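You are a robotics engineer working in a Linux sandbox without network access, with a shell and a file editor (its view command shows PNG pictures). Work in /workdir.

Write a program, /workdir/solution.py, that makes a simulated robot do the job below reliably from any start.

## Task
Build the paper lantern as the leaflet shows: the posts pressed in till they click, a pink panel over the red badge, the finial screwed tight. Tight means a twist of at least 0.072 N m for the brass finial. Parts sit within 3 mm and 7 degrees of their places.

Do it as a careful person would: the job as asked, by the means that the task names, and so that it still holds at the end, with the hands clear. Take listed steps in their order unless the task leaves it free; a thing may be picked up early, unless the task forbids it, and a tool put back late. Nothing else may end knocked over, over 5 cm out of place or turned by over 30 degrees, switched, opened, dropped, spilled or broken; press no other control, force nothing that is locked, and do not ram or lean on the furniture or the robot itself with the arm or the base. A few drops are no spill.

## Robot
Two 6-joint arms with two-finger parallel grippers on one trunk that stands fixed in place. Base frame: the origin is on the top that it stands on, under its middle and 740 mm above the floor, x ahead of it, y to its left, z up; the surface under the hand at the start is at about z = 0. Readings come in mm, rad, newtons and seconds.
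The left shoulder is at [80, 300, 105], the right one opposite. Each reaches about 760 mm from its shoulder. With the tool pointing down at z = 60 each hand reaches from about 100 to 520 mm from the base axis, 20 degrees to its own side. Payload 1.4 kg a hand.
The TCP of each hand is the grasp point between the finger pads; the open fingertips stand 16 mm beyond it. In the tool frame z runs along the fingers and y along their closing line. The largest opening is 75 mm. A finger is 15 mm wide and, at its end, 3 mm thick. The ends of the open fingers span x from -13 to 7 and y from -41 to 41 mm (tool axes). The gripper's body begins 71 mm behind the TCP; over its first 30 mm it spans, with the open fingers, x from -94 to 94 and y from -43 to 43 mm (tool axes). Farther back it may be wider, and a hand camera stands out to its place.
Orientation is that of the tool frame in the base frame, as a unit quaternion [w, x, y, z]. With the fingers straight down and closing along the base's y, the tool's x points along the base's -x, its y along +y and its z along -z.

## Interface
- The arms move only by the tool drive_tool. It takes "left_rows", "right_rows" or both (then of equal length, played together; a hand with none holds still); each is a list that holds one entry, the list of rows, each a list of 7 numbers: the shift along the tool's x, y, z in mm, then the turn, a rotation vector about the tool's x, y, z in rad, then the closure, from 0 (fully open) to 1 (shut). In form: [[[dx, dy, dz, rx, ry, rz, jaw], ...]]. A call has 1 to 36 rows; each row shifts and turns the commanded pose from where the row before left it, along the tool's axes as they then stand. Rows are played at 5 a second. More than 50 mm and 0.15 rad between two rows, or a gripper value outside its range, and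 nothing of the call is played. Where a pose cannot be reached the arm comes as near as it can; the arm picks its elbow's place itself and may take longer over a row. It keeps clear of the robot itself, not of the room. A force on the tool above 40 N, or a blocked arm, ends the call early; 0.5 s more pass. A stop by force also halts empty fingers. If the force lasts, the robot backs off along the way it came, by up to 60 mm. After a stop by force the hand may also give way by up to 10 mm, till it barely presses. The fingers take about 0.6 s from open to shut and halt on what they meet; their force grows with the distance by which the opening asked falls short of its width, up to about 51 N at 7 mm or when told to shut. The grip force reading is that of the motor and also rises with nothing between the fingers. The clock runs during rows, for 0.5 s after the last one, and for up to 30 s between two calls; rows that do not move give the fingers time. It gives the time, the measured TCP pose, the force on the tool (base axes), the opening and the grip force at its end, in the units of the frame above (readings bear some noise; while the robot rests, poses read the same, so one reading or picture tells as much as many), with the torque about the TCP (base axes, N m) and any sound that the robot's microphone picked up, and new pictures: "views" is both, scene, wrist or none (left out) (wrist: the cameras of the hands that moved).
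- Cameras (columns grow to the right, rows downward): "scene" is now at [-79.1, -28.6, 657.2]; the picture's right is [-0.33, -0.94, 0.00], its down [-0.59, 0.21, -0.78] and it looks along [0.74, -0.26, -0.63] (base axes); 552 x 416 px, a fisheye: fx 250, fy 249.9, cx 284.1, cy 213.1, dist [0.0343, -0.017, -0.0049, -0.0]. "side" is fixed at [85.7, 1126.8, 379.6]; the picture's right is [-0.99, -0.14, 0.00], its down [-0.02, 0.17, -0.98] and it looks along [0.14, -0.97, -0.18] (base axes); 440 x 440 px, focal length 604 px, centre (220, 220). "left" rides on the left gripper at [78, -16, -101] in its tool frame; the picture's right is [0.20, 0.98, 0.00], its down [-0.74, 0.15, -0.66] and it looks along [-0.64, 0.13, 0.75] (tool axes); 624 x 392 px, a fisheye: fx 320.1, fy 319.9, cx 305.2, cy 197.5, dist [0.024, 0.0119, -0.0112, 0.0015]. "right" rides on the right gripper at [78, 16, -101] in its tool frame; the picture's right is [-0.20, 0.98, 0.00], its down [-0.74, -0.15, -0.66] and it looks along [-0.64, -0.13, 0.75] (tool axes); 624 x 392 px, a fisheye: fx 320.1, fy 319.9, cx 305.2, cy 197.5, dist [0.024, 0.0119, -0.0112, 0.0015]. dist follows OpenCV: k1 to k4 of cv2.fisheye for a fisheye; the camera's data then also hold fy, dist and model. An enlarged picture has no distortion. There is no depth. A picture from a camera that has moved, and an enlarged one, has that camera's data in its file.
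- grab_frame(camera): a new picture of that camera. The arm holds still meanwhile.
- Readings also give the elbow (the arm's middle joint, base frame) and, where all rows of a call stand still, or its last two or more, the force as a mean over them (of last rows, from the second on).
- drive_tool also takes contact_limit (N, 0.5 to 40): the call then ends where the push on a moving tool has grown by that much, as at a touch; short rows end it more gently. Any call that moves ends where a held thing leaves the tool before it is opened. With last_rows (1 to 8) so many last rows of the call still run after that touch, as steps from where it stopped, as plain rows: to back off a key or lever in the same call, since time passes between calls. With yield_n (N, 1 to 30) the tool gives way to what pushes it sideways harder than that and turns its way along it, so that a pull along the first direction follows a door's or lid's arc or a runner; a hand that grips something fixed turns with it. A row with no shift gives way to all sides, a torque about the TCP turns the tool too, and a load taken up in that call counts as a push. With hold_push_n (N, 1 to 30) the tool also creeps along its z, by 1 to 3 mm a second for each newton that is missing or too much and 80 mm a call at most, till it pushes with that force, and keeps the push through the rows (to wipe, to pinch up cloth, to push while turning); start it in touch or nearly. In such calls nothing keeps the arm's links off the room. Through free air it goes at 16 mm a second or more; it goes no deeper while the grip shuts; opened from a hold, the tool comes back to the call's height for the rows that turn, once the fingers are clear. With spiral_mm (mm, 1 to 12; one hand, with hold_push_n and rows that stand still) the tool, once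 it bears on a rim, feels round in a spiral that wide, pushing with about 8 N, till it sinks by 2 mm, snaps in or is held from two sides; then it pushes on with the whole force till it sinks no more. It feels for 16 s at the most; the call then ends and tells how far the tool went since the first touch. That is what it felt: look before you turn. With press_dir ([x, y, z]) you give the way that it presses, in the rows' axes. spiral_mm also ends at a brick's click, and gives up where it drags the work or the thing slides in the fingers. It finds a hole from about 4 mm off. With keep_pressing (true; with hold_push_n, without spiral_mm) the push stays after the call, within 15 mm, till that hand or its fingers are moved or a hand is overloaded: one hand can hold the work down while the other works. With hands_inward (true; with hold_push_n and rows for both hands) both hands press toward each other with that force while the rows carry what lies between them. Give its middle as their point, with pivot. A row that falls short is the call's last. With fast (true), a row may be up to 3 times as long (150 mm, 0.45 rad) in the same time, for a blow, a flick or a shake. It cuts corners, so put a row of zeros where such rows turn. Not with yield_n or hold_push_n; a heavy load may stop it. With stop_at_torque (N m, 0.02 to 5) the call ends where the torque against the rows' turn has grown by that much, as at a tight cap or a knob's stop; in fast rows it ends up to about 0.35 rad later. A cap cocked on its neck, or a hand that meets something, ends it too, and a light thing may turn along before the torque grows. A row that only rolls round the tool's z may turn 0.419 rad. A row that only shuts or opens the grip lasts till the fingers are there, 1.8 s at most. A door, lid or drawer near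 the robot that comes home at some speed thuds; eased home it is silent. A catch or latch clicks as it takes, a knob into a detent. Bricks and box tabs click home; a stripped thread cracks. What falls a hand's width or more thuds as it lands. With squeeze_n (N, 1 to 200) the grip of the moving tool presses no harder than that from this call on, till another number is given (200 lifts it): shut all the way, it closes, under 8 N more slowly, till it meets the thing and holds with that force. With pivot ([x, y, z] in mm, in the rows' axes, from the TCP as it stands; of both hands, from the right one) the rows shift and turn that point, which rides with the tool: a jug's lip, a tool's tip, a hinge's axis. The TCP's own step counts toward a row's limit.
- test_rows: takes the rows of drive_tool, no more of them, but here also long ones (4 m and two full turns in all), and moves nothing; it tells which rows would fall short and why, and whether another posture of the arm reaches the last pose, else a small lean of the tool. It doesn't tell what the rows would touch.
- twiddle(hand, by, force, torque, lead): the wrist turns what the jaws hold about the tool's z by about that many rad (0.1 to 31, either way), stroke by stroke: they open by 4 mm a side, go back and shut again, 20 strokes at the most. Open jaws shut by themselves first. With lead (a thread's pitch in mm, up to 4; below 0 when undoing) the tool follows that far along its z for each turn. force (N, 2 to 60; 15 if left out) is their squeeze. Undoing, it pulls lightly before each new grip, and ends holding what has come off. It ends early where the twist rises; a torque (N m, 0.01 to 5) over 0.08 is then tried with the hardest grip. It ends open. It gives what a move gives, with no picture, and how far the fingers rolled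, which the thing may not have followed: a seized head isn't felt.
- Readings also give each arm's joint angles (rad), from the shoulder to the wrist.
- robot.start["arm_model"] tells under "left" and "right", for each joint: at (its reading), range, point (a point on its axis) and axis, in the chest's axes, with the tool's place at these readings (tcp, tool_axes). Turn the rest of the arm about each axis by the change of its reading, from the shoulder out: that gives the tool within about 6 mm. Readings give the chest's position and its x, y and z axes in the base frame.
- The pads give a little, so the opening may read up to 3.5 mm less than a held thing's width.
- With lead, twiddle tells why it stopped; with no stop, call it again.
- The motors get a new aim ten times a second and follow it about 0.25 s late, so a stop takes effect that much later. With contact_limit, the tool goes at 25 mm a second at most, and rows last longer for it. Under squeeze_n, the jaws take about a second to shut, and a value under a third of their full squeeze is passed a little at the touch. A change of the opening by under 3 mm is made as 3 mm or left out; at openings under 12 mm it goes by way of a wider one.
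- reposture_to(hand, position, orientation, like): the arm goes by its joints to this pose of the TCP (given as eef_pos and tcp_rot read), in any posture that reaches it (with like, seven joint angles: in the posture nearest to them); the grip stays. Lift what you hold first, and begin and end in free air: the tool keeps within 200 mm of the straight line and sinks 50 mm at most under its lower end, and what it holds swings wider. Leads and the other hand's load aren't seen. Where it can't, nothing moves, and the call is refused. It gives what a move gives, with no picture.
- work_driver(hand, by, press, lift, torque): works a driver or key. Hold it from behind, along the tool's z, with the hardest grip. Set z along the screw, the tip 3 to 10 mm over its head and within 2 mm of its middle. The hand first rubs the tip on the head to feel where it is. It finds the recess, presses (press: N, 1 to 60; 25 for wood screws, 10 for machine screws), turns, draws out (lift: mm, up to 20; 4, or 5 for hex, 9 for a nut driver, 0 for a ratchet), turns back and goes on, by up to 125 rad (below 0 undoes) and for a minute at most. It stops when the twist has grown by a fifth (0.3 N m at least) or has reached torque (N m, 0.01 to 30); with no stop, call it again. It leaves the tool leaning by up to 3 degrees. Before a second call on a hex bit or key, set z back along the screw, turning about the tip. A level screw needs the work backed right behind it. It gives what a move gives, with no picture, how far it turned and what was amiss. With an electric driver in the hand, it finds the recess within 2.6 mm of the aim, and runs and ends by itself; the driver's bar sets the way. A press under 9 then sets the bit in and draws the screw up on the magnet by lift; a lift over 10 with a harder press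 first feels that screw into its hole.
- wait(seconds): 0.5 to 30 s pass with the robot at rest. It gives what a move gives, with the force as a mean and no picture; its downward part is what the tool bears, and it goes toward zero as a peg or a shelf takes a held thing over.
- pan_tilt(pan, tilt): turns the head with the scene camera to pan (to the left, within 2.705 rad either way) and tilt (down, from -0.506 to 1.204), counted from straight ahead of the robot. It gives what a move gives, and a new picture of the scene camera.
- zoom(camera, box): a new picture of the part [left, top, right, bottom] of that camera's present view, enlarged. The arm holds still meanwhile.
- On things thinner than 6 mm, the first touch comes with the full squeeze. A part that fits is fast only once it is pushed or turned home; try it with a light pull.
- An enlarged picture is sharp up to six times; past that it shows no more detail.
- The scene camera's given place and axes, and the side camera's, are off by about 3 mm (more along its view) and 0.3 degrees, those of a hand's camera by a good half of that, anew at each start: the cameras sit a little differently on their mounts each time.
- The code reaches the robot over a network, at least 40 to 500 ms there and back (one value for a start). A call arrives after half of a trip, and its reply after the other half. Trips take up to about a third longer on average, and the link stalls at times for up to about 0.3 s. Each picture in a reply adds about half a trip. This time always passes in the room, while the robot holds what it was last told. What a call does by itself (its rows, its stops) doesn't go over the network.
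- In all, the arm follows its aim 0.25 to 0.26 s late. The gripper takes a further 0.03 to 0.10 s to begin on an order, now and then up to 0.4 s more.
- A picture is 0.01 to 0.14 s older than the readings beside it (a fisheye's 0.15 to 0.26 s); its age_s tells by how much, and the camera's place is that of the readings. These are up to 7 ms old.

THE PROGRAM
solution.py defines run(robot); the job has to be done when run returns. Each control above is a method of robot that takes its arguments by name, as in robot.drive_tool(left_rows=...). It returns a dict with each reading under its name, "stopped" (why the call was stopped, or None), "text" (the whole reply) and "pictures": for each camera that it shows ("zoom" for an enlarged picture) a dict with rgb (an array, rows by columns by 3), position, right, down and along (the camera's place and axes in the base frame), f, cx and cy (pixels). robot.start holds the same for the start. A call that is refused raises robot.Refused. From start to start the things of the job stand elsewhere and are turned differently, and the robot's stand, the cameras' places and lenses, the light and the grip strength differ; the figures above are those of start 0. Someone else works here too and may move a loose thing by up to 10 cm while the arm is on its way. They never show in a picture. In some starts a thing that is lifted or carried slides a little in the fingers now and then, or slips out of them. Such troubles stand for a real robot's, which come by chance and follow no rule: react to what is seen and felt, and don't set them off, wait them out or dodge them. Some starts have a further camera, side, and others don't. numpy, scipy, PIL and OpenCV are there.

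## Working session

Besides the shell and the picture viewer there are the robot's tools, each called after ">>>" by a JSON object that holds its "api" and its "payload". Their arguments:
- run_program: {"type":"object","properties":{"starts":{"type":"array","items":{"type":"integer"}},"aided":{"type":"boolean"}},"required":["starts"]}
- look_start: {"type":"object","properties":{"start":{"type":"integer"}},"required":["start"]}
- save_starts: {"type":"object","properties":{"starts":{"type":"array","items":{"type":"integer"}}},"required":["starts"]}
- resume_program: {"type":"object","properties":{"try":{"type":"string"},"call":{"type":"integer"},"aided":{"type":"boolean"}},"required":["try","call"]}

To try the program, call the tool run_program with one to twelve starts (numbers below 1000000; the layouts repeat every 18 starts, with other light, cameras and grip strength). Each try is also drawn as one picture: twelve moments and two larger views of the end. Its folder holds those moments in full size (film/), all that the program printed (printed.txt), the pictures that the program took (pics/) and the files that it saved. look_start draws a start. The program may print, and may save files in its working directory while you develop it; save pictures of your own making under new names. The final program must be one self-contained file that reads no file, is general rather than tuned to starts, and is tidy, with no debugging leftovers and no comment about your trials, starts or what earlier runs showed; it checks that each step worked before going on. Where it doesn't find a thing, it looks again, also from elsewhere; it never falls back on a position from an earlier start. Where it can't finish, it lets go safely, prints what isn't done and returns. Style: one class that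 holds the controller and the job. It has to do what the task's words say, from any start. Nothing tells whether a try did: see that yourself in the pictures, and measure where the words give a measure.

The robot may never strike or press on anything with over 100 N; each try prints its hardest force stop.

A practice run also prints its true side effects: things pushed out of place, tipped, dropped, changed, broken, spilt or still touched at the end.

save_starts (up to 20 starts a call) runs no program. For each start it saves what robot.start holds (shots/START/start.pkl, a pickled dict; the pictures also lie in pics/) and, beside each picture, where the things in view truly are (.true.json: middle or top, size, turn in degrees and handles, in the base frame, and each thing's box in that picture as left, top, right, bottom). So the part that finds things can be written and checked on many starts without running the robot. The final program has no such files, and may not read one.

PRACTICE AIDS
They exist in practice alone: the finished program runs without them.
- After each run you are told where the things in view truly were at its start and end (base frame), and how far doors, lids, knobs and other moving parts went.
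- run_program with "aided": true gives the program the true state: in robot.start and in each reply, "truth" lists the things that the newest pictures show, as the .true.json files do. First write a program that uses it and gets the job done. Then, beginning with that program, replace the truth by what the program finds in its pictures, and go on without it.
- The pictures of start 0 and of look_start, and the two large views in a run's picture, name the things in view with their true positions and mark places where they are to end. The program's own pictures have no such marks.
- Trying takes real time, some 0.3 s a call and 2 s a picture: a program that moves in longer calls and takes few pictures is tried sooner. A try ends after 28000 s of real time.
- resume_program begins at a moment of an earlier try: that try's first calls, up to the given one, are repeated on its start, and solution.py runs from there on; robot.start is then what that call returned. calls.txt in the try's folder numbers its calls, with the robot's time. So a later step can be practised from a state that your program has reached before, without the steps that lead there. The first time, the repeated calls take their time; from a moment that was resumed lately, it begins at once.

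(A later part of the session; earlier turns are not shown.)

```bash
cd /workdir; ls; wc -l src/*.py; cat src/a_geometry.py src/b_arm.py
```

```text
arm0.py
c1.py
c2.py
c3.py
c4.py
c5.py
c6.py
c7.py
c8.py
dev.py
ex1.py
ex2.py
lib0.py
m1.py
mk.py
mont.py
old
p1.py
pics
runs
shots
solution.py
src
start0
t3.py
t4.py
t5.py
t6.py
tmp
vis.py
   98 src/a_geometry.py
  121 src/b_arm.py
  138 src/c_parts.py
  185 src/d_vision.py
  157 src/e_core.py
   76 src/f_see.py
  165 src/g_move.py
   60 src/h_plan.py
 1000 total
"""Builds the paper lantern of the leaflet with two soft arms.

Lengths are in mm, angles in rad, poses are 4x4 matrices. The parts are found by
fitting their outlines to the pictures. One Kalman filter holds the parts' poses
together with the errors of the arms and the cameras.
"""
from types import SimpleNamespace as Record

import cv2
import numpy as np
from scipy.sparse.csgraph import dijkstra
from scipy.spatial import ConvexHull
from scipy.spatial.transform import Rotation

DEG = np.pi / 180
UP = np.array([0., 0., 1.])
CORNERS = [(1, 1), (-1, 1), (-1, -1), (1, -1)]


# ---------------------------------------------------------------- poses

def pose(place=(0, 0, 0), turn=(0, 0, 0)):
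    """The pose with this place and this rotation vector."""
    T = np.eye(4)
    T[:3, :3] = cv2.Rodrigues(np.array(turn, float))[0]
    T[:3, 3] = place
    return T


def spin(axis, angle):
    """Turns about the x, y or z axis (0, 1, 2), for any array of angles."""
    i, j = (axis + 1) % 3, (axis + 2) % 3
    T = np.zeros(np.shape(angle) + (4, 4))
    T[..., axis, axis] = T[..., 3, 3] = 1
    T[..., i, i] = T[..., j, j] = np.cos(angle)
    T[..., j, i] = np.sin(angle)
    T[..., i, j] = -np.sin(angle)
    return T


def raised(height):
    return pose((0, 0, height))


def inv(T):
    return np.linalg.inv(T)


def apply(T, points):
    return np.asarray(points, float) @ np.swapaxes(T[..., :3, :3], -1, -2) + (
        T[..., None, :3, 3] if T.ndim > 2 else T[:3, 3])


def nudge(x):
    return pose(x[:3], x[3:])


def gap(A, B):
    """The shift and rotation vector that lead from A to B, in A's axes."""
    D = inv(A) @ B
    return np.r_[D[:3, 3], Rotation.from_matrix(D[:3, :3]).as_rotvec()]


def adjoint(T):
    """Takes a small nudge in T's axes to a twist about the origin of T's parent."""
    R = T[:3, :3]
    return np.block([[R, np.cross(T[:3, 3], R.T).T], [np.zeros((3, 3)), R]])


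def between(A, B, share):
    return A @ nudge(gap(A, B) * share)


def length(v):
    return np.linalg.norm(v, axis=-1)


def unit(v):
    return v / np.maximum(length(v), 1e-9)[..., None]


def heading(T):
    return np.arctan2(T[1, 0], T[0, 0])


def lean(T):
    return np.arccos(np.clip(T[2, 2], -1, 1))


def wrap(angle, period=2 * np.pi):
    return (angle + period / 2) % period - period / 2


def tool_turn(azimuth, tilt):
    """Fingers closing level, pointing down and tilted toward the azimuth."""
    return spin(2, azimuth) @ spin(1, np.pi - tilt)


# ---------------------------------------------------------------- the arms

ARM_FOOT = {'left': pose((60, 300, 0)), 'right': pose((60, -300, 0))}
CHAIN = [(2, raised(0)), (1, pose((20, 0, 105))), (1, raised(264)),
         (1, pose((-60, 0, 245))), (0, raised(74)), (2, raised(0))]
FLANGE_TO_TCP = pose((44, 0, 166.25))
JOINT_LOW = np.array([-2.3, -1.5, 0.4, -1.53, -1.45, -2.05])
JOINT_HIGH = np.array([2.3, 2.0, 3.0, 1.53, 1.45, 2.05])
LINK_WEIGHTS = [(1, 1.47, (0, 0, 132)), (2, .98, (-54, 0, 121)), (3, .47, (-54, 0, 58)),
                (4, .4, (0, 0, 3)), (5, .75, (0, 0, 70))]
JOINT_PLAY = np.array([2.8, 0, 0, 0, 1.5, .7]) * 1e-3
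JOINT_SAG = np.array([0, .55, 1.8, 4.5, 18, 0]) * 1e-3      # rad per N m
JOINT_LAG = np.array([4, 8, 8.5, 8, 8, 6]) * 1e-3           # what friction takes of a command
JOINT_STIFFNESS = np.array([60, 60, 60, 10, 10, 10])        # N m per rad
LENS = {'left': np.array([78., -16, -101]), 'right': np.array([78., 16, -101])}


def links(foot, q):
    """The frames of the six links and of the tool, for any array of postures."""
    T, frames = foot, []
    for k, (axis, offset) in enumerate(CHAIN):
        T = T @ offset @ spin(axis, q[..., k])
        frames.append(T)
    return frames + [T @ FLANGE_TO_TCP]


def tool_at(foot, q):
    return links(foot, q)[-1]


def joints_for(foot, T):
    """The posture for each tool pose, NaN where it is out of reach."""
    T = inv(foot) @ T
    wrist = (T @ inv(FLANGE_TO_TCP))[..., :3, 3]
    swing = np.arctan2(wrist[..., 1], wrist[..., 0])
    R = spin(2, -swing) @ T
    across = -np.arcsin(np.clip(R[..., 1, 2], -1, 1))
    pitch = wrap(np.arctan2(R[..., 0, 2], R[..., 2, 2]) - 2) + 2
    R = spin(0, -across) @ spin(1, -pitch) @ R
    out = length(wrist[..., :2]) - 20 - 74 * np.sin(pitch)
    high = wrist[..., 2] - 105 - 74 * np.cos(pitch)
    upper, lower = 264, np.hypot(245, 60)
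    cosine = (out ** 2 + high ** 2 - upper ** 2 - lower ** 2) / (2 * upper * lower)
    bend = np.arccos(np.where(abs(cosine) < 1, cosine, np.nan))
    shoulder = np.arctan2(out, high) - np.arctan2(
        lower * np.sin(bend), upper + lower * np.cos(bend))
    elbow = bend + np.arctan2(60, 245)
    return np.stack([swing, shoulder, elbow, pitch - shoulder - elbow, across,
                     np.arctan2(R[..., 1, 0], R[..., 0, 0])], -1)


def joint_room(q):
    """How far each posture is from the nearest joint limit."""
    return np.nan_to_num(np.minimum(q - JOINT_LOW, JOINT_HIGH - q).min(-1), nan=-1)


def joint_twists(foot, q):
    """For each joint, the twist (as in adjoint) that its turn gives the tool."""
    return np.array([adjoint(T)[:, 3 + axis] for T, (axis, _) in zip(links(foot, q), CHAIN)]).T


def weight_torques(q):
    """The torque in N m that the arm's own weight puts on each joint."""
    frames = links(np.eye(4), q)
    torques, mass, moment = np.zeros(np.shape(q)), 0, 0
    for k, kilos, middle in LINK_WEIGHTS[::-1]:
        T = frames[k]
        mass += kilos
        moment = moment + kilos * (T[..., :3, :3] @ middle + T[..., :3, 3])
        torque = np.cross(moment - mass * T[..., :3, 3], -9.81e-3 * UP)
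        torques[..., k] = (torque * T[..., :3, CHAIN[k][0]]).sum(-1)
    return torques


LINK_BALLS = [
    np.array([(0, 0, 45, 55), (20, 0, 105, 58)]),
    np.linspace((0, 0, 50, 40), (0, 0, 264, 46), 6),
    np.r_[np.linspace((-55, 0, 25, 40), (-60, 0, 200, 32), 6), [(-60, 0, 245, 42)]],
    np.array([(-25, 0, 35, 38), (-62, 0, 74, 36), (-25, 0, 74, 34)]),
    np.linspace((0, 0, 0, 34), (0, 0, 62, 33), 4),
]
HAND_BULK = np.array([(-44, 0, -60, 75), (-10, 0, -15, 50), (30, 0, -115, 25), (85, 0, -110, 38)])


def finger_outline(z):
    """From x, to x and thickness of a finger at this z of the tool."""
    stations = [-58, -45, -25, 0, 16]
    return (np.interp(z, stations, [-90, -68, -42, -15, -4]),
            np.interp(z, stations, [8, 8, 7, 6, 5]),
            np.interp(z, stations, [26, 21, 12, 6, 3]))


def hand_balls(side, opening):
    """Balls (x, y, z, radius) in the tool frame that cover the gripper."""
    balls = [(x, y, -75, 12) for x in np.linspace(-84, 0, 6) for y in np.linspace(-34, 34, 5)]
    balls += [(*(LENS[side] + (10, 0, -10)), 19)]
    balls += list(np.linspace((-5, 0, -120, 8), (65, LENS[side][1], -112, 8), 5))
    for z in (14.5, 11, 7, 2, -4, -11, -19, -28, -38, -50):
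        back, front, thick = finger_outline(z)
        r = thick / 2
        for x in np.linspace(back + r, front - r, 3 + int((front - back) / 25)):
            balls += [(x, sign * (opening / 2 + r), z, r) for sign in (-1, 1)]
    return np.array(balls)


def body_balls(foot, q, hand):
    """Middles (postures, balls, 3) and radii of the balls that cover an arm."""
    frames = links(foot, np.atleast_2d(q))
    groups = list(zip(frames, LINK_BALLS)) + [(frames[-1], hand)]
    return (np.concatenate([apply(T, balls[:, :3]) for T, balls in groups], 1),
            np.concatenate([balls[:, 3] for _, balls in groups]))


def distance_to_block(points, T, half):
    excess = abs(apply(inv(T), points)) - half
    return length(np.maximum(excess, 0)) + np.minimum(excess.max(-1), 0)


SLACK = np.array([1.6, .7, .7, .9, 1., .8]) * 1e-3          # what stays unknown after a move
```

```bash
cd /workdir; cat src/c_parts.py src/d_vision.py
```

```text
# ---------------------------------------------------------------- the parts' shapes

def box(x0, x1, y0, y1, z0, z1):
    return [(x, y, z) for x in (x0, x1) for y in (y0, y1) for z in (z0, z1)]


def ring(radius, z, x=0, y=0, sides=24):
    return [(x + radius * np.cos(a), y + radius * np.sin(a), z)
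            for a in np.arange(sides) * 2 * np.pi / sides]


def square(half, z, x=0, y=0):
    return [(x + half * a, y + half * b, z) for a, b in CORNERS]


def lathe(*profile, sides=24):
    return [p for radius, z in profile for p in ring(radius, z, sides=sides)]


def fourfold(points):
    return [apply(spin(2, k * np.pi / 2), points) for k in range(4)]


def make_shape(solids, marks=(), step=1.5):
    """A union of convex solids, with points along its edges and its flat marks."""
    planes, edges = [], []
    for k, corners in enumerate(solids):
        hull = ConvexHull(np.array(corners, float))
        planes.append(np.unique(hull.equations.round(5), axis=0))
        for i, triangle in enumerate(hull.simplices):
            for c, j in enumerate(hull.neighbors[i]):
                n1, n2 = hull.equations[i, :3], hull.equations[j, :3]
                if j > i and n1 @ n2 < 0.9999:
                    edges.append((*hull.points[np.delete(triangle, c)], n1, n2, k))
    for corners, normal in marks:
        corners = np.array(corners, float)
        edges += [(a, b, normal, normal, -1) for a, b in zip(corners, np.roll(corners, -1, 0))]
    rows = []
    for a, b, n1, n2, k in edges:
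        n = max(1, round(length(b - a) / step))
        rows += [np.r_[a + (b - a) * (i + .5) / n, unit(b - a), n1, n2, k, length(b - a) / n]
                 for i in range(n)]
    rows = np.array(rows)
    for k, faces in enumerate(planes):
        buried = (rows[:, :3] @ faces[:, :3].T + faces[:, 3]).max(1) < 0.03
        rows = rows[~(buried & (rows[:, 12] != k) & (rows[:, 12] >= 0))]
    corners = np.concatenate(solids)
    low, high = corners.min(0), corners.max(0)
    return Record(points=rows[:, :3], tangent=rows[:, 3:6], n1=rows[:, 6:9], n2=rows[:, 9:12],
                  mark=rows[:, 12] < 0, step=rows[:, 13], planes=planes, solids=solids,
                  middle=(low + high) / 2, half=(high - low) / 2)


def block(x, y, z0, z1, at=(0, 0)):
    """A box for keeping clear of: its pose and its half sizes."""
    return pose((*at, (z0 + z1) / 2)), np.array([x, y, (z1 - z0) / 2])


def fill_with_balls(blocks):
    balls = []
    for T, half in blocks:
        pitch = np.clip(half.min(), 7, 12)
        spans = [np.linspace(-1, 1, int(np.ceil(h / pitch))) * max(h - pitch * .7, 0) for h in half]
        middles = apply(T, np.stack(np.meshgrid(*spans), -1).reshape(-1, 3))
        balls.append(np.c_[middles, np.full(len(middles), min(pitch, half.min() + 2))])
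    return np.concatenate(balls)


def make_kinds():
    """Each kind of part: its shape with z up from its foot, its bulk and its symmetry."""
    def kind(shape, blocks, ways):
        return Record(shape=shape, blocks=blocks, balls=fill_with_balls(blocks), ways=ways)

    column = [(x, y, z) for z, inner in ((10, 1.8), (117, 1.8), (122, 4.2))
              for x in (inner, 9) for y in (inner, 9)]
    frame_side = [(x * a, a, z) for a in (34, 54) for x in (-1, 1) for z in (0, 8)]
    arch = [(27 * np.cos(a), 76 + 27 * np.sin(a)) for a in np.linspace(0, np.pi, 13)]
    arch += [(-27, 8), (27, 8)]
    eaves = fourfold([(58.5, -58.5, 4.9), (58.5, 58.5, 4.9)])
    return {
        'base': kind(make_shape(
            [box(-56, 56, -56, 56, 0, 26)],
            [(square(5.36, 26, 43 * a, 43 * b), UP) for a, b in CORNERS] + [(ring(20.15, 26), UP)]),
            [block(56, 57, 0, 26)], 1),
        'light': kind(make_shape(
            [lathe((18, 0), (19, 1), (19, 26), (18.6, 26.8), (17.8, 27.2), sides=32),
             lathe((2.7, 27.2), (5.1, 35.3), (.6, 47), sides=12)], step=1),
            [block(18, 18, 0, 27), block(5, 5, 27, 47)], 24),
        'post': kind(make_shape(
            fourfold(column) + [box(-4, 4, -4, 4, 10, 122), square(4, 0) + square(5, 1) + square(5, 10),
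                                lathe((4, 122), (4, 126.5), (2.6, 129), sides=12)], step=1),
            [block(9, 9, 0, 122), block(4, 4, 122, 129)], 4),
        'panel': kind(make_shape(
            [box(-37.5, 37.5, -1, 1, 0, 110)],
            [([(x, y, z) for x, z in arch], (0, y, 0)) for y in (-1, 1)], step=2),
            [block(37.5, 1, 0, 110)], 2),
        'frame': kind(make_shape(
            fourfold(frame_side) + [box(-34, 34, -8, 8, 0, 19.4),
                                    lathe((3, 19.4), (3, 60), (1.8, 62), sides=12)],
            [(ring(4.9, 8, 43 * a, 43 * b, 16), UP) for a, b in CORNERS]),
            [block(54, 10, 0, 8, (0, y)) for y in (-44, 44)]
            + [block(10, 34, 0, 8, (x, 0)) for x in (-44, 44)]
            + [block(34, 8, 0, 19.4), block(3, 3, 19.4, 62)], 2),
        'roof': kind(make_shape(
            [square(58.5, 0) + square(58.5, 7.6) + square(14, 41), square(13.8, 40) + square(13.8, 51)],
            [(ring(4, 51, sides=16), UP)] + [(e, unit(e.mean(0) * [1, 1, 0])) for e in eaves]),
            [block(58.5, 58.5, 0, 11), block(45, 45, 11, 21), block(30, 30, 21, 32),
             block(13.8, 13.8, 32, 51)], 4),
        'finial': kind(make_shape(
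            [lathe((12, 0), (12, 12), (5.1, 15)),
             lathe((5.1, 15), (6.7, 18.5), (7.5, 20.5), (6.7, 24), (2, 30))],
            [(ring(3.2, 0, sides=16), -UP)], step=.8),
            [block(11, 11, 0, 13), block(7, 7, 13, 30)], 24),
    }


def holding(heights, pad, tilts, opening, lift, entry, let_go, back=50, free=2):
    """How a kind of part is handled.

    heights: where on its axis it may be gripped, best first; pad: how far beyond the TCP
    that point lies; tilts: the best, least and most tilt of the tool in degrees; opening:
    of the jaws round it; lift: what frees it from where it stands; entry: how far over its
    seat it first meets the lantern; let_go: how far over its seat it is let go; back: how far
    the hand stands back before and after; free: the least room round the fingers.
    """
    return Record(**locals())


HOLDS = {
    'light': holding([20], 9, (8, -8, 44), 58, 30, 12, 2, free=0),
    'post': holding([88, 98, 108], 0, (8, -8, 56), 40, 28, 10, 0),
    'panel': holding([100], 4, (20, 0, 72), 24, 32, 112, 10),
    'frame': holding([11], 7, (8, -8, 48), 34, 25, 7, 0, free=0),
    'roof': holding([46], 11, (16, 0, 56), 48, 25, 16, 0, back=35),
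}
HOVER = 6


# ---------------------------------------------------------------- outlines in pictures

def camera_pose(picture):
    axes = np.array([picture['right'], picture['down'], picture['along']]).T
    return pose(picture['position'], Rotation.from_matrix(axes).as_rotvec())


def project(picture, points):
    """The pixels of points given in the camera's frame."""
    if 'dist' in picture:
        radius = np.maximum(length(points[..., :2]), 1e-9)
        angle = np.arctan2(radius, points[..., 2])
        scale = angle * np.polyval([*picture['dist'][::-1], 1], np.minimum(angle ** 2, 2)) / radius
    else:
        scale = 1 / np.maximum(points[..., 2], 1e-3)
    focal = [picture['f'], picture.get('fy', picture['f'])]
    return points[..., :2] * scale[..., None] * focal + [picture['cx'] - .5, picture['cy'] - .5]


def in_picture(picture, pixels, border=3):
    size = np.array(picture['rgb'].shape[1::-1])
    return ((pixels > border) & (pixels < size - 1 - border)).all(-1)


def behind_shape(points, shape, T, margin):
    """Which points of the camera's frame the shape at pose T hides."""
    eye = inv(T)[:3, 3]
    rays = apply(inv(T), points) - eye
    hidden = np.zeros(len(points), bool)
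    for faces in shape.planes:
        slope = rays @ faces[:, :3].T
        slope = np.where(abs(slope) < 1e-9, 1e-9, slope)
        cross = -(faces[:, :3] @ eye + faces[:, 3] - margin) / slope
        enter = np.where(slope < 0, cross, 0).max(1, initial=0)
        hidden |= enter < np.where(slope > 0, cross, 1).min(1, initial=1)
    return hidden


def behind_balls(points, middles, radii):
    """Which points of the camera's frame the balls hide."""
    along = unit(points) @ middles.T
    aside = (middles ** 2).sum(1) - along ** 2
    return ((aside < radii ** 2) & (along > 0) & (along < length(points)[:, None] + radii / 2)).any(1)


def outline(picture, shape, T, hides, most=400):
    """The points of the shape's outline and creases that the picture should show."""
    sight = unit(inv(T)[:3, 3] - shape.points)
    a, b = (sight * shape.n1).sum(1), (sight * shape.n2).sum(1)
    rim = a * b < 0
    crease = (np.minimum(a, b) > 0.12) & (((shape.n1 * shape.n2).sum(1) < 0.8) | shape.mark)
    index = np.flatnonzero(rim | crease)
    index = index[in_picture(picture, project(picture, apply(T, shape.points[index])))]
    stride = max(1, len(index) // most)
    index = index[::stride]
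    points = apply(T, shape.points[index])
    free = ~behind_shape(points, shape, T, -0.15) & ~hides(points)
    index, points = index[free], points[free]
    pixels = project(picture, points)

    def in_pixels(direction):
        return (project(picture, points + 0.1 * direction[index] @ T[:3, :3].T) - pixels) * 10

    along = in_pixels(shape.tangent)
    normal = unit(along[:, ::-1] * [1, -1])
    normal[(normal * in_pixels(shape.n1 + shape.n2)).sum(1) < 0] *= -1
    return Record(points=shape.points[index], pixels=pixels, normal=normal, rim=rim[index],
                  firm=rim[index] | shape.mark[index],
                  size=length(along) * shape.step[index] * stride)


def smoothed(picture):
    if 'smooth' not in picture:
        picture['smooth'] = cv2.GaussianBlur(
            np.sqrt(picture['rgb'].astype(np.float32) + 4) * 16, (0, 0), 0.8)
    return picture['smooth']


def edge_offsets(picture, line, reach):
    """For each outline point, how far off the likeliest edge lies, and its strength."""
    steps = np.arange(-reach - 2, reach + 2.25, 0.5)
    tangent = line.normal[:, ::-1] * [-1, 1]
    profile = 0
    for aside in (-1.5, 0, 1.5):
        at = ((line.pixels + aside * tangent)[:, None]
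              + steps[:, None] * line.normal[:, None]).astype(np.float32)
        profile += cv2.remap(smoothed(picture), at[..., 0], at[..., 1], cv2.INTER_LINEAR,
                             borderMode=cv2.BORDER_REPLICATE) / 3
    slope = length(profile[:, 4:] - profile[:, :-4]) / 2
    before, here, after, steps = slope[:, :-2], slope[:, 1:-1], slope[:, 2:], steps[3:-3]
    merit = ((here >= before) & (here > after)) * here / (here + 6) * np.exp(-(steps / reach) ** 2)
    best = np.arange(len(merit)), merit.argmax(1)
    bend = np.minimum(before[best] - 2 * here[best] + after[best], -1e-6)
    offset = steps[best[1]] + 0.25 * np.clip((before[best] - after[best]) / bend, -2, 2)
    return offset, here[best] * (merit[best] > 0)


def pixel_slopes(picture, T, points):
    """How the points' pixels move with a nudge of the pose: (points, 2, 6)."""
    pixels = project(picture, apply(T, points))
    return np.stack([(project(picture, apply(T @ nudge(x), points)) - pixels) / x.sum()
                     for x in np.diag([.02] * 3 + [2e-4] * 3)], -1)


def best_shift(picture, line, reach):
    """The shift in pixels that lays the outline on the most edges."""
    coarse = max(1, int(reach / 25))
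    if ('slopes', coarse) not in picture:
        image = cv2.resize(cv2.GaussianBlur(smoothed(picture), (0, 0), .6 * coarse + .4), None,
                           fx=1 / coarse, fy=1 / coarse, interpolation=cv2.INTER_AREA)
        picture['slopes', coarse] = [
            np.pad(cv2.Sobel(image, cv2.CV_32F, *way) / 8, ((54, 54), (54, 54), (0, 0)))
            for way in ((1, 0), (0, 1))]
    dx, dy = picture['slopes', coarse]
    r, merit = int(reach / coarse) + 1, 0
    for i in np.linspace(0, len(line.pixels) - 1, min(150, len(line.pixels))).astype(int):
        x, y = np.round((line.pixels[i] + .5) / coarse - .5).astype(int) + 54
        window = np.s_[y - r:y + r + 1, x - r:x + r + 1]
        slope = length(dx[window] * line.normal[i, 0] + dy[window] * line.normal[i, 1])
        merit += slope / (slope + 6) * line.size[i]
    return (np.array(np.unravel_index(merit.argmax(), merit.shape))[::-1] - r) * coarse


def fit_from(picture, shape, T, expected, spread, hides, reaches):
    """Pulls the outline at pose T onto the edges. Returns None if too little of it shows."""
    prior = np.zeros((7, 7))
    prior[:6, :6] = inv(spread)
    prior[6, 6] = 1 / (0.2 + 0.08 * picture['f'] / length(T[:3, 3])) ** 2
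    for reach in reaches:
        line = outline(picture, shape, T, hides)
        if len(line.size) < 12:
            return None
        offset, strength = edge_offsets(picture, line, reach)
        J = np.c_[np.einsum('ni,nik->nk', line.normal, pixel_slopes(picture, T, line.points)),
                  line.rim]
        trust = np.minimum(line.size, 12) / 6 * (strength / (strength + 4)) ** 2 * (strength > 1)
        x, away = np.zeros(7), np.r_[gap(expected, T), 0]
        for k in range(6):
            weight = trust / (1 + ((offset - J @ x) / max(.5, reach / (2 + k))) ** 2) ** 2
            H = J.T @ (J * weight[:, None])
            x = np.linalg.solve(H + prior, J.T @ (weight * offset) - prior @ away)
        T = T @ nudge(x[:6])
    miss = offset - J @ x
    pull = J.T @ (weight * miss) - prior[6] * x[6]
    H[6, 6] += prior[6, 6]
    swell = H[:6, 6] / H[6, 6]
    counted = line.size * np.where(line.firm, 1, .3)
    matched = np.exp(-miss ** 2) * np.clip(strength / 2 - .4, 0, 1)
    return Record(T=T, information=H[:6, :6] - np.outer(swell, H[6, :6]),
                  pull=pull[:6] - swell * pull[6], score=counted @ matched / counted.sum(),
                  shown=counted.sum(), line=line, miss=miss)


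def fit_outline(picture, shape, expected, spread, hides, tries=6):
    """The best fit of the shape near its expected pose in the camera's frame."""
    line = outline(picture, shape, expected, hides)
    if len(line.size) < 12:
        return None
    slopes = pixel_slopes(picture, expected, line.points)
    doubt = np.sqrt(np.einsum('nik,kl,nil->n', slopes, spread, slopes).mean())
    reaches = [r for r in (14, 9, 6) if r < 3 * doubt + 3] + [4, 2.5, 2]
    draws = np.random.default_rng(0).multivariate_normal(np.zeros(6), spread, tries)
    draws[0] = 0
    best = None
    for k, draw in enumerate(draws):
        T = expected @ nudge(draw)
        if doubt > 5 or k:
            line = outline(picture, shape, T, hides)
            if len(line.size) < 12:
                continue
            slope = pixel_slopes(picture, T, line.points).mean(0)
            shift = best_shift(picture, line, min(2.5 * doubt + 3, 200))
            T = T @ nudge(spread @ slope.T @ np.linalg.solve(slope @ spread @ slope.T, shift))
        fit = fit_from(picture, shape, T, expected, spread, hides, reaches)
        if fit:
            away = gap(expected, fit.T)
            fit.surprise = away @ np.linalg.solve(spread, away)
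            fit.merit = fit.score - 0.004 * fit.surprise
            if not best or fit.merit > best.merit:
                best = fit
        if best and best.merit > 0.88 - 0.02 * k:
            break
    return best
```

```bash
cd /workdir; cat src/e_core.py src/f_see.py
```

```text
# ---------------------------------------------------------------- the controller and the job

class Setback(Exception):
    """A step did not go as planned."""


class LanternBuilder:

    def __init__(self, robot):
        self.robot = robot
        self.random = np.random.default_rng(1)
        self.kinds = make_kinds()
        self.covariance = np.zeros((0, 0))
        self.nodes, self.parts, self.arms = {}, {}, {}
        self.racks = []
        self.right_bound, self.left_bound = -430, None
        self.heard = ''
        start = robot.start
        self.views = dict(start['pictures'])
        self.head = camera_pose(self.views['scene'])
        self.head_angles = start['head pan, tilt']
        self.add_node('scene', 'head', np.eye(4), [3, 3, 4, .006, .006, .006])
        for side in ARM_FOOT:
            self.add_arm(side, start)

    # ------------------------------------------------------------ what is where

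    def add_states(self, deviations):
        n = len(self.covariance)
        self.covariance = np.pad(self.covariance, (0, len(deviations)))
        self.covariance[n:, n:] = np.diag(np.square(deviations))
        return slice(n, n + len(deviations))

    def add_node(self, name, parent, local, deviations):
        self.nodes[name] = Record(name=name, parent=parent, local=local,
                                  states=self.add_states(deviations))
        return self.nodes[name]

    def add_arm(self, side, start):
        """An arm truly stands off its readings by its foot, joint offsets, sag and slack."""
        read = self.read_pose(start, side)
        mount = inv(read) @ camera_pose(start['pictures'][side])
        arm = self.arms[side] = Record(
            side=side, aim=read, q=joints_for(ARM_FOOT[side], read), mount=mount,
            width=start[side + '_width'], jaw=1 - min(start[side + '_width'] / 75, 1),
            force=np.zeros(3), load=None, way=np.zeros(6), trim=np.zeros(6), calibrated=False,
            offset=np.zeros(6), sag=JOINT_SAG.copy(), slack=np.zeros(6),
            foot=self.add_node(side + ' foot', None, ARM_FOOT[side], [10, 10, 10, .01, .025, .005]),
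            offset_states=self.add_states([.03, .025, .025, .05, .035, .045]),
            sag_states=self.add_states(JOINT_SAG * .4 + 2e-4),
            slack_states=self.add_states(SLACK))
        self.add_node(side + ' camera', side, mount, [1.5, 1.5, 2, .004, .004, .004])
        read_q = arm.q
        for swing in (-.8, 0, .8):
            for rest in ((0, 1.8, 1.3), (.7, 1.1, 1.1)):
                arm.q = np.array([swing, *rest, 0, 0])
                T, twists = self.frame(side)
                error = gap(T, tool_at(ARM_FOOT[side], arm.q))
                trust = np.diag([1 / 12 ** 2] * 3 + [0] * 3)
                self.correct(adjoint(inv(T)) @ twists, trust, trust @ error)
        arm.q = read_q

    @staticmethod
    def read_pose(reply, side):
        w, x, y, z = reply[side + '_tcp_rot']
        return pose(reply[side + '_eef_pos'], Rotation.from_quat([x, y, z, w]).as_rotvec())

    @staticmethod
    def misreading(arm, q):
        return arm.offset + arm.sag * weight_torques(q)

    def posture(self, arm):
        return arm.q + self.misreading(arm, arm.q) + arm.slack

    def where(self, name):
        if name is None:
            return np.eye(4)
        if name == 'head':
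            return self.head
        if name in self.arms:
            return tool_at(self.arms[name].foot.local, self.posture(self.arms[name]))
        return self.where(self.nodes[name].parent) @ self.nodes[name].local

    def frame(self, name):
        """The pose of a hand, camera or part, and its twist for each state's error."""
        T = self.where(name)
        if name in (None, 'head'):
            return T, np.zeros((6, len(self.covariance)))
        if name in self.arms:
            arm = self.arms[name]
            twists = self.frame(arm.foot.name)[1]
            joints = joint_twists(arm.foot.local, self.posture(arm))
            twists[:, arm.offset_states] = twists[:, arm.slack_states] = joints
            twists[:, arm.sag_states] = joints * weight_torques(arm.q)
        else:
            twists = self.frame(self.nodes[name].parent)[1]
            twists[:, self.nodes[name].states] = adjoint(T)
        return T, twists

    def relation(self, seer, name):
        """The pose of one thing in another's frame, and its nudge for each state's error."""
        (A, seer_twists), (B, twists) = self.frame(seer), self.frame(name)
        return inv(A) @ B, adjoint(inv(B)) @ (twists - seer_twists)

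    def correct(self, slopes, information, pull):
        """The Kalman step for a measurement in information form."""
        cross = self.covariance @ slopes.T
        gain = cross @ inv(np.eye(len(pull)) + information @ slopes @ cross)
        self.covariance -= gain @ information @ cross.T
        self.covariance = (self.covariance + self.covariance.T) / 2
        step = gain @ pull
        for node in self.nodes.values():
            node.local = node.local @ nudge(step[node.states])
        for arm in self.arms.values():
            arm.offset = arm.offset + step[arm.offset_states]
            arm.sag = arm.sag + step[arm.sag_states]
            arm.slack = arm.slack + step[arm.slack_states]

    def doubt(self, node, deviations, axes=np.eye(4)):
        """Adds doubt to a node's pose; the deviations are in the given frame of its parent."""
        A = adjoint(inv(node.local) @ axes)
        self.covariance[node.states, node.states] += A @ np.diag(np.square(deviations)) @ A.T

    def attach(self, node, parent, local, deviations, axes=None):
        """Starts a node's pose afresh. Its doubt is in the parent's axes unless given."""
        node.parent, node.local = parent, local
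        self.covariance[node.states] = self.covariance[:, node.states] = 0
        self.doubt(node, deviations, pose(local[:3, 3]) if axes is None else axes)

    def add_part(self, name, kind, T, deviations):
        if name not in self.parts:
            self.parts[name] = self.add_node(name, None, T, np.zeros(6))
        part = self.parts[name]
        part.kind, part.buried, part.seat = kind, 0, None
        self.attach(part, None, T, deviations)
        return part

    def take_posture(self, arm, read):
        """Takes a new reading. The joints' play takes up the first of any move."""
        q = joints_for(ARM_FOOT[arm.side], read)
        moved, arm.q = q - arm.q, q
        keep = np.exp(-max(abs(moved).max() - .0015, 0) / np.where(JOINT_PLAY > 0, .012, .4))
        arm.slack = np.where(JOINT_PLAY > 0, np.clip(arm.slack - moved, -JOINT_PLAY - 1e-3 * keep,
                                                     JOINT_PLAY + 1e-3 * keep), arm.slack * keep)
        self.covariance[arm.slack_states] *= keep[:, None]
        self.covariance[:, arm.slack_states] *= keep
        self.covariance[arm.slack_states, arm.slack_states] += np.diag((1 - keep ** 2) * SLACK ** 2)

    def take(self, reply):
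        for side, arm in self.arms.items():
            if side + '_eef_pos' in reply:
                self.take_posture(arm, self.read_pose(reply, side))
                arm.width = reply[side + '_width']
                arm.force = np.array(reply.get(side + '_mean force', reply[side + '_contact_force']))
        self.heard += reply['text']
        return reply

    # ------------------------------------------------------------ looking

    def turn_head(self, point):
        ahead = point - self.head[:3, 3]
        self.head_angles = [float(np.arctan2(ahead[1], ahead[0])),
                            float(min(np.arctan2(-ahead[2], length(ahead[:2])), 1.2))]
        reply = self.take(self.robot.pan_tilt(pan=self.head_angles[0], tilt=self.head_angles[1]))
        self.views['scene'] = reply['pictures']['scene']
        self.head = camera_pose(self.views['scene'])

    def snap(self, camera, point=None, radius=0):
        """A picture from the scene camera or a hand; enlarged round the point, if given."""
        node = camera if camera == 'scene' else camera + ' camera'
        if point is None:
            picture = self.take(self.robot.grab_frame(camera=camera))['pictures'][camera]
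        else:
            if camera == 'scene' and unit(apply(inv(self.head), point))[2] < np.cos(.42):
                self.turn_head(point)
            view, seen = self.views[camera], apply(inv(self.where(node)), point)
            size = np.array(view['rgb'].shape[1::-1])
            half = np.clip(view['f'] * radius / length(seen), size[0] / 14, size[1] / 2 - 1)
            middle = np.clip(project(view, seen), half, size - half)
            corners = [int(v) for v in (*(middle - half), *(middle + half))]
            picture = self.robot.zoom(camera=camera, box=corners)['pictures']['zoom']
        if camera == 'scene':
            self.head = camera_pose(picture)
        else:
            self.take_posture(self.arms[camera], camera_pose(picture) @ inv(self.arms[camera].mount))
        picture['node'] = node
        return picture

    def hider(self, camera, name):
        """A test for which points of the camera's frame are hidden by all but the named part."""
        C = self.where(camera)
        balls = []
        for side, arm in self.arms.items():
            middles, radii = body_balls(arm.foot.local, self.posture(arm), hand_balls(side, arm.width))
            middles = apply(inv(C), middles[0])
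            outside = length(middles) > radii + 12
            balls.append((middles[outside], radii[outside] + (2.5 if arm.calibrated else 8)))
        middles, radii = (np.concatenate(v) for v in zip(*balls))
        others = [(self.kinds[part.kind].shape, inv(C) @ self.where(part.name))
                  for part in self.parts.values() if part.name != name]
        buried = self.parts[name].buried if name in self.parts else 0

        def hides(points):
            hidden = behind_balls(points, middles, radii) | (apply(C, points)[:, 2] < buried - 3)
            for shape, T in others:
                if behind_balls(points, apply(T, [shape.middle]), length(shape.half[None]) * 2).any():
                    hidden |= behind_shape(points, shape, T, 0.6)
            return hidden
        return hides

    def measure(self, picture, name, least=0.55, tries=5):
        """Fits a part in the picture and, if it is there, corrects the whole estimate.

        Returns whether it is there, or None if the picture cannot tell.
        """
        shape = self.kinds[self.parts[name].kind].shape
        expected, slopes = self.relation(picture['node'], name)
        floor = np.diag(np.square([.08, .08, .08, .0012, .0012, .0012]))
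        spread = slopes @ self.covariance @ slopes.T + 4 * floor
        fit = fit_outline(picture, shape, expected, spread, self.hider(picture['node'], name), tries)
        if not fit or fit.shown < 90:
            return None
        if fit.score < least or fit.surprise > 60:
            return False
        away = gap(expected, fit.T)
        floor += np.diag(np.square(.04 * np.repeat(length(away.reshape(2, 3)), 3)))
        soften = inv(np.eye(6) + fit.information @ floor)
        self.correct(slopes, soften @ fit.information, soften @ (fit.pull + fit.information @ away))
        return True

    def middle(self, name):
        return apply(self.where(name), self.kinds[self.parts[name].kind].shape.middle)
```

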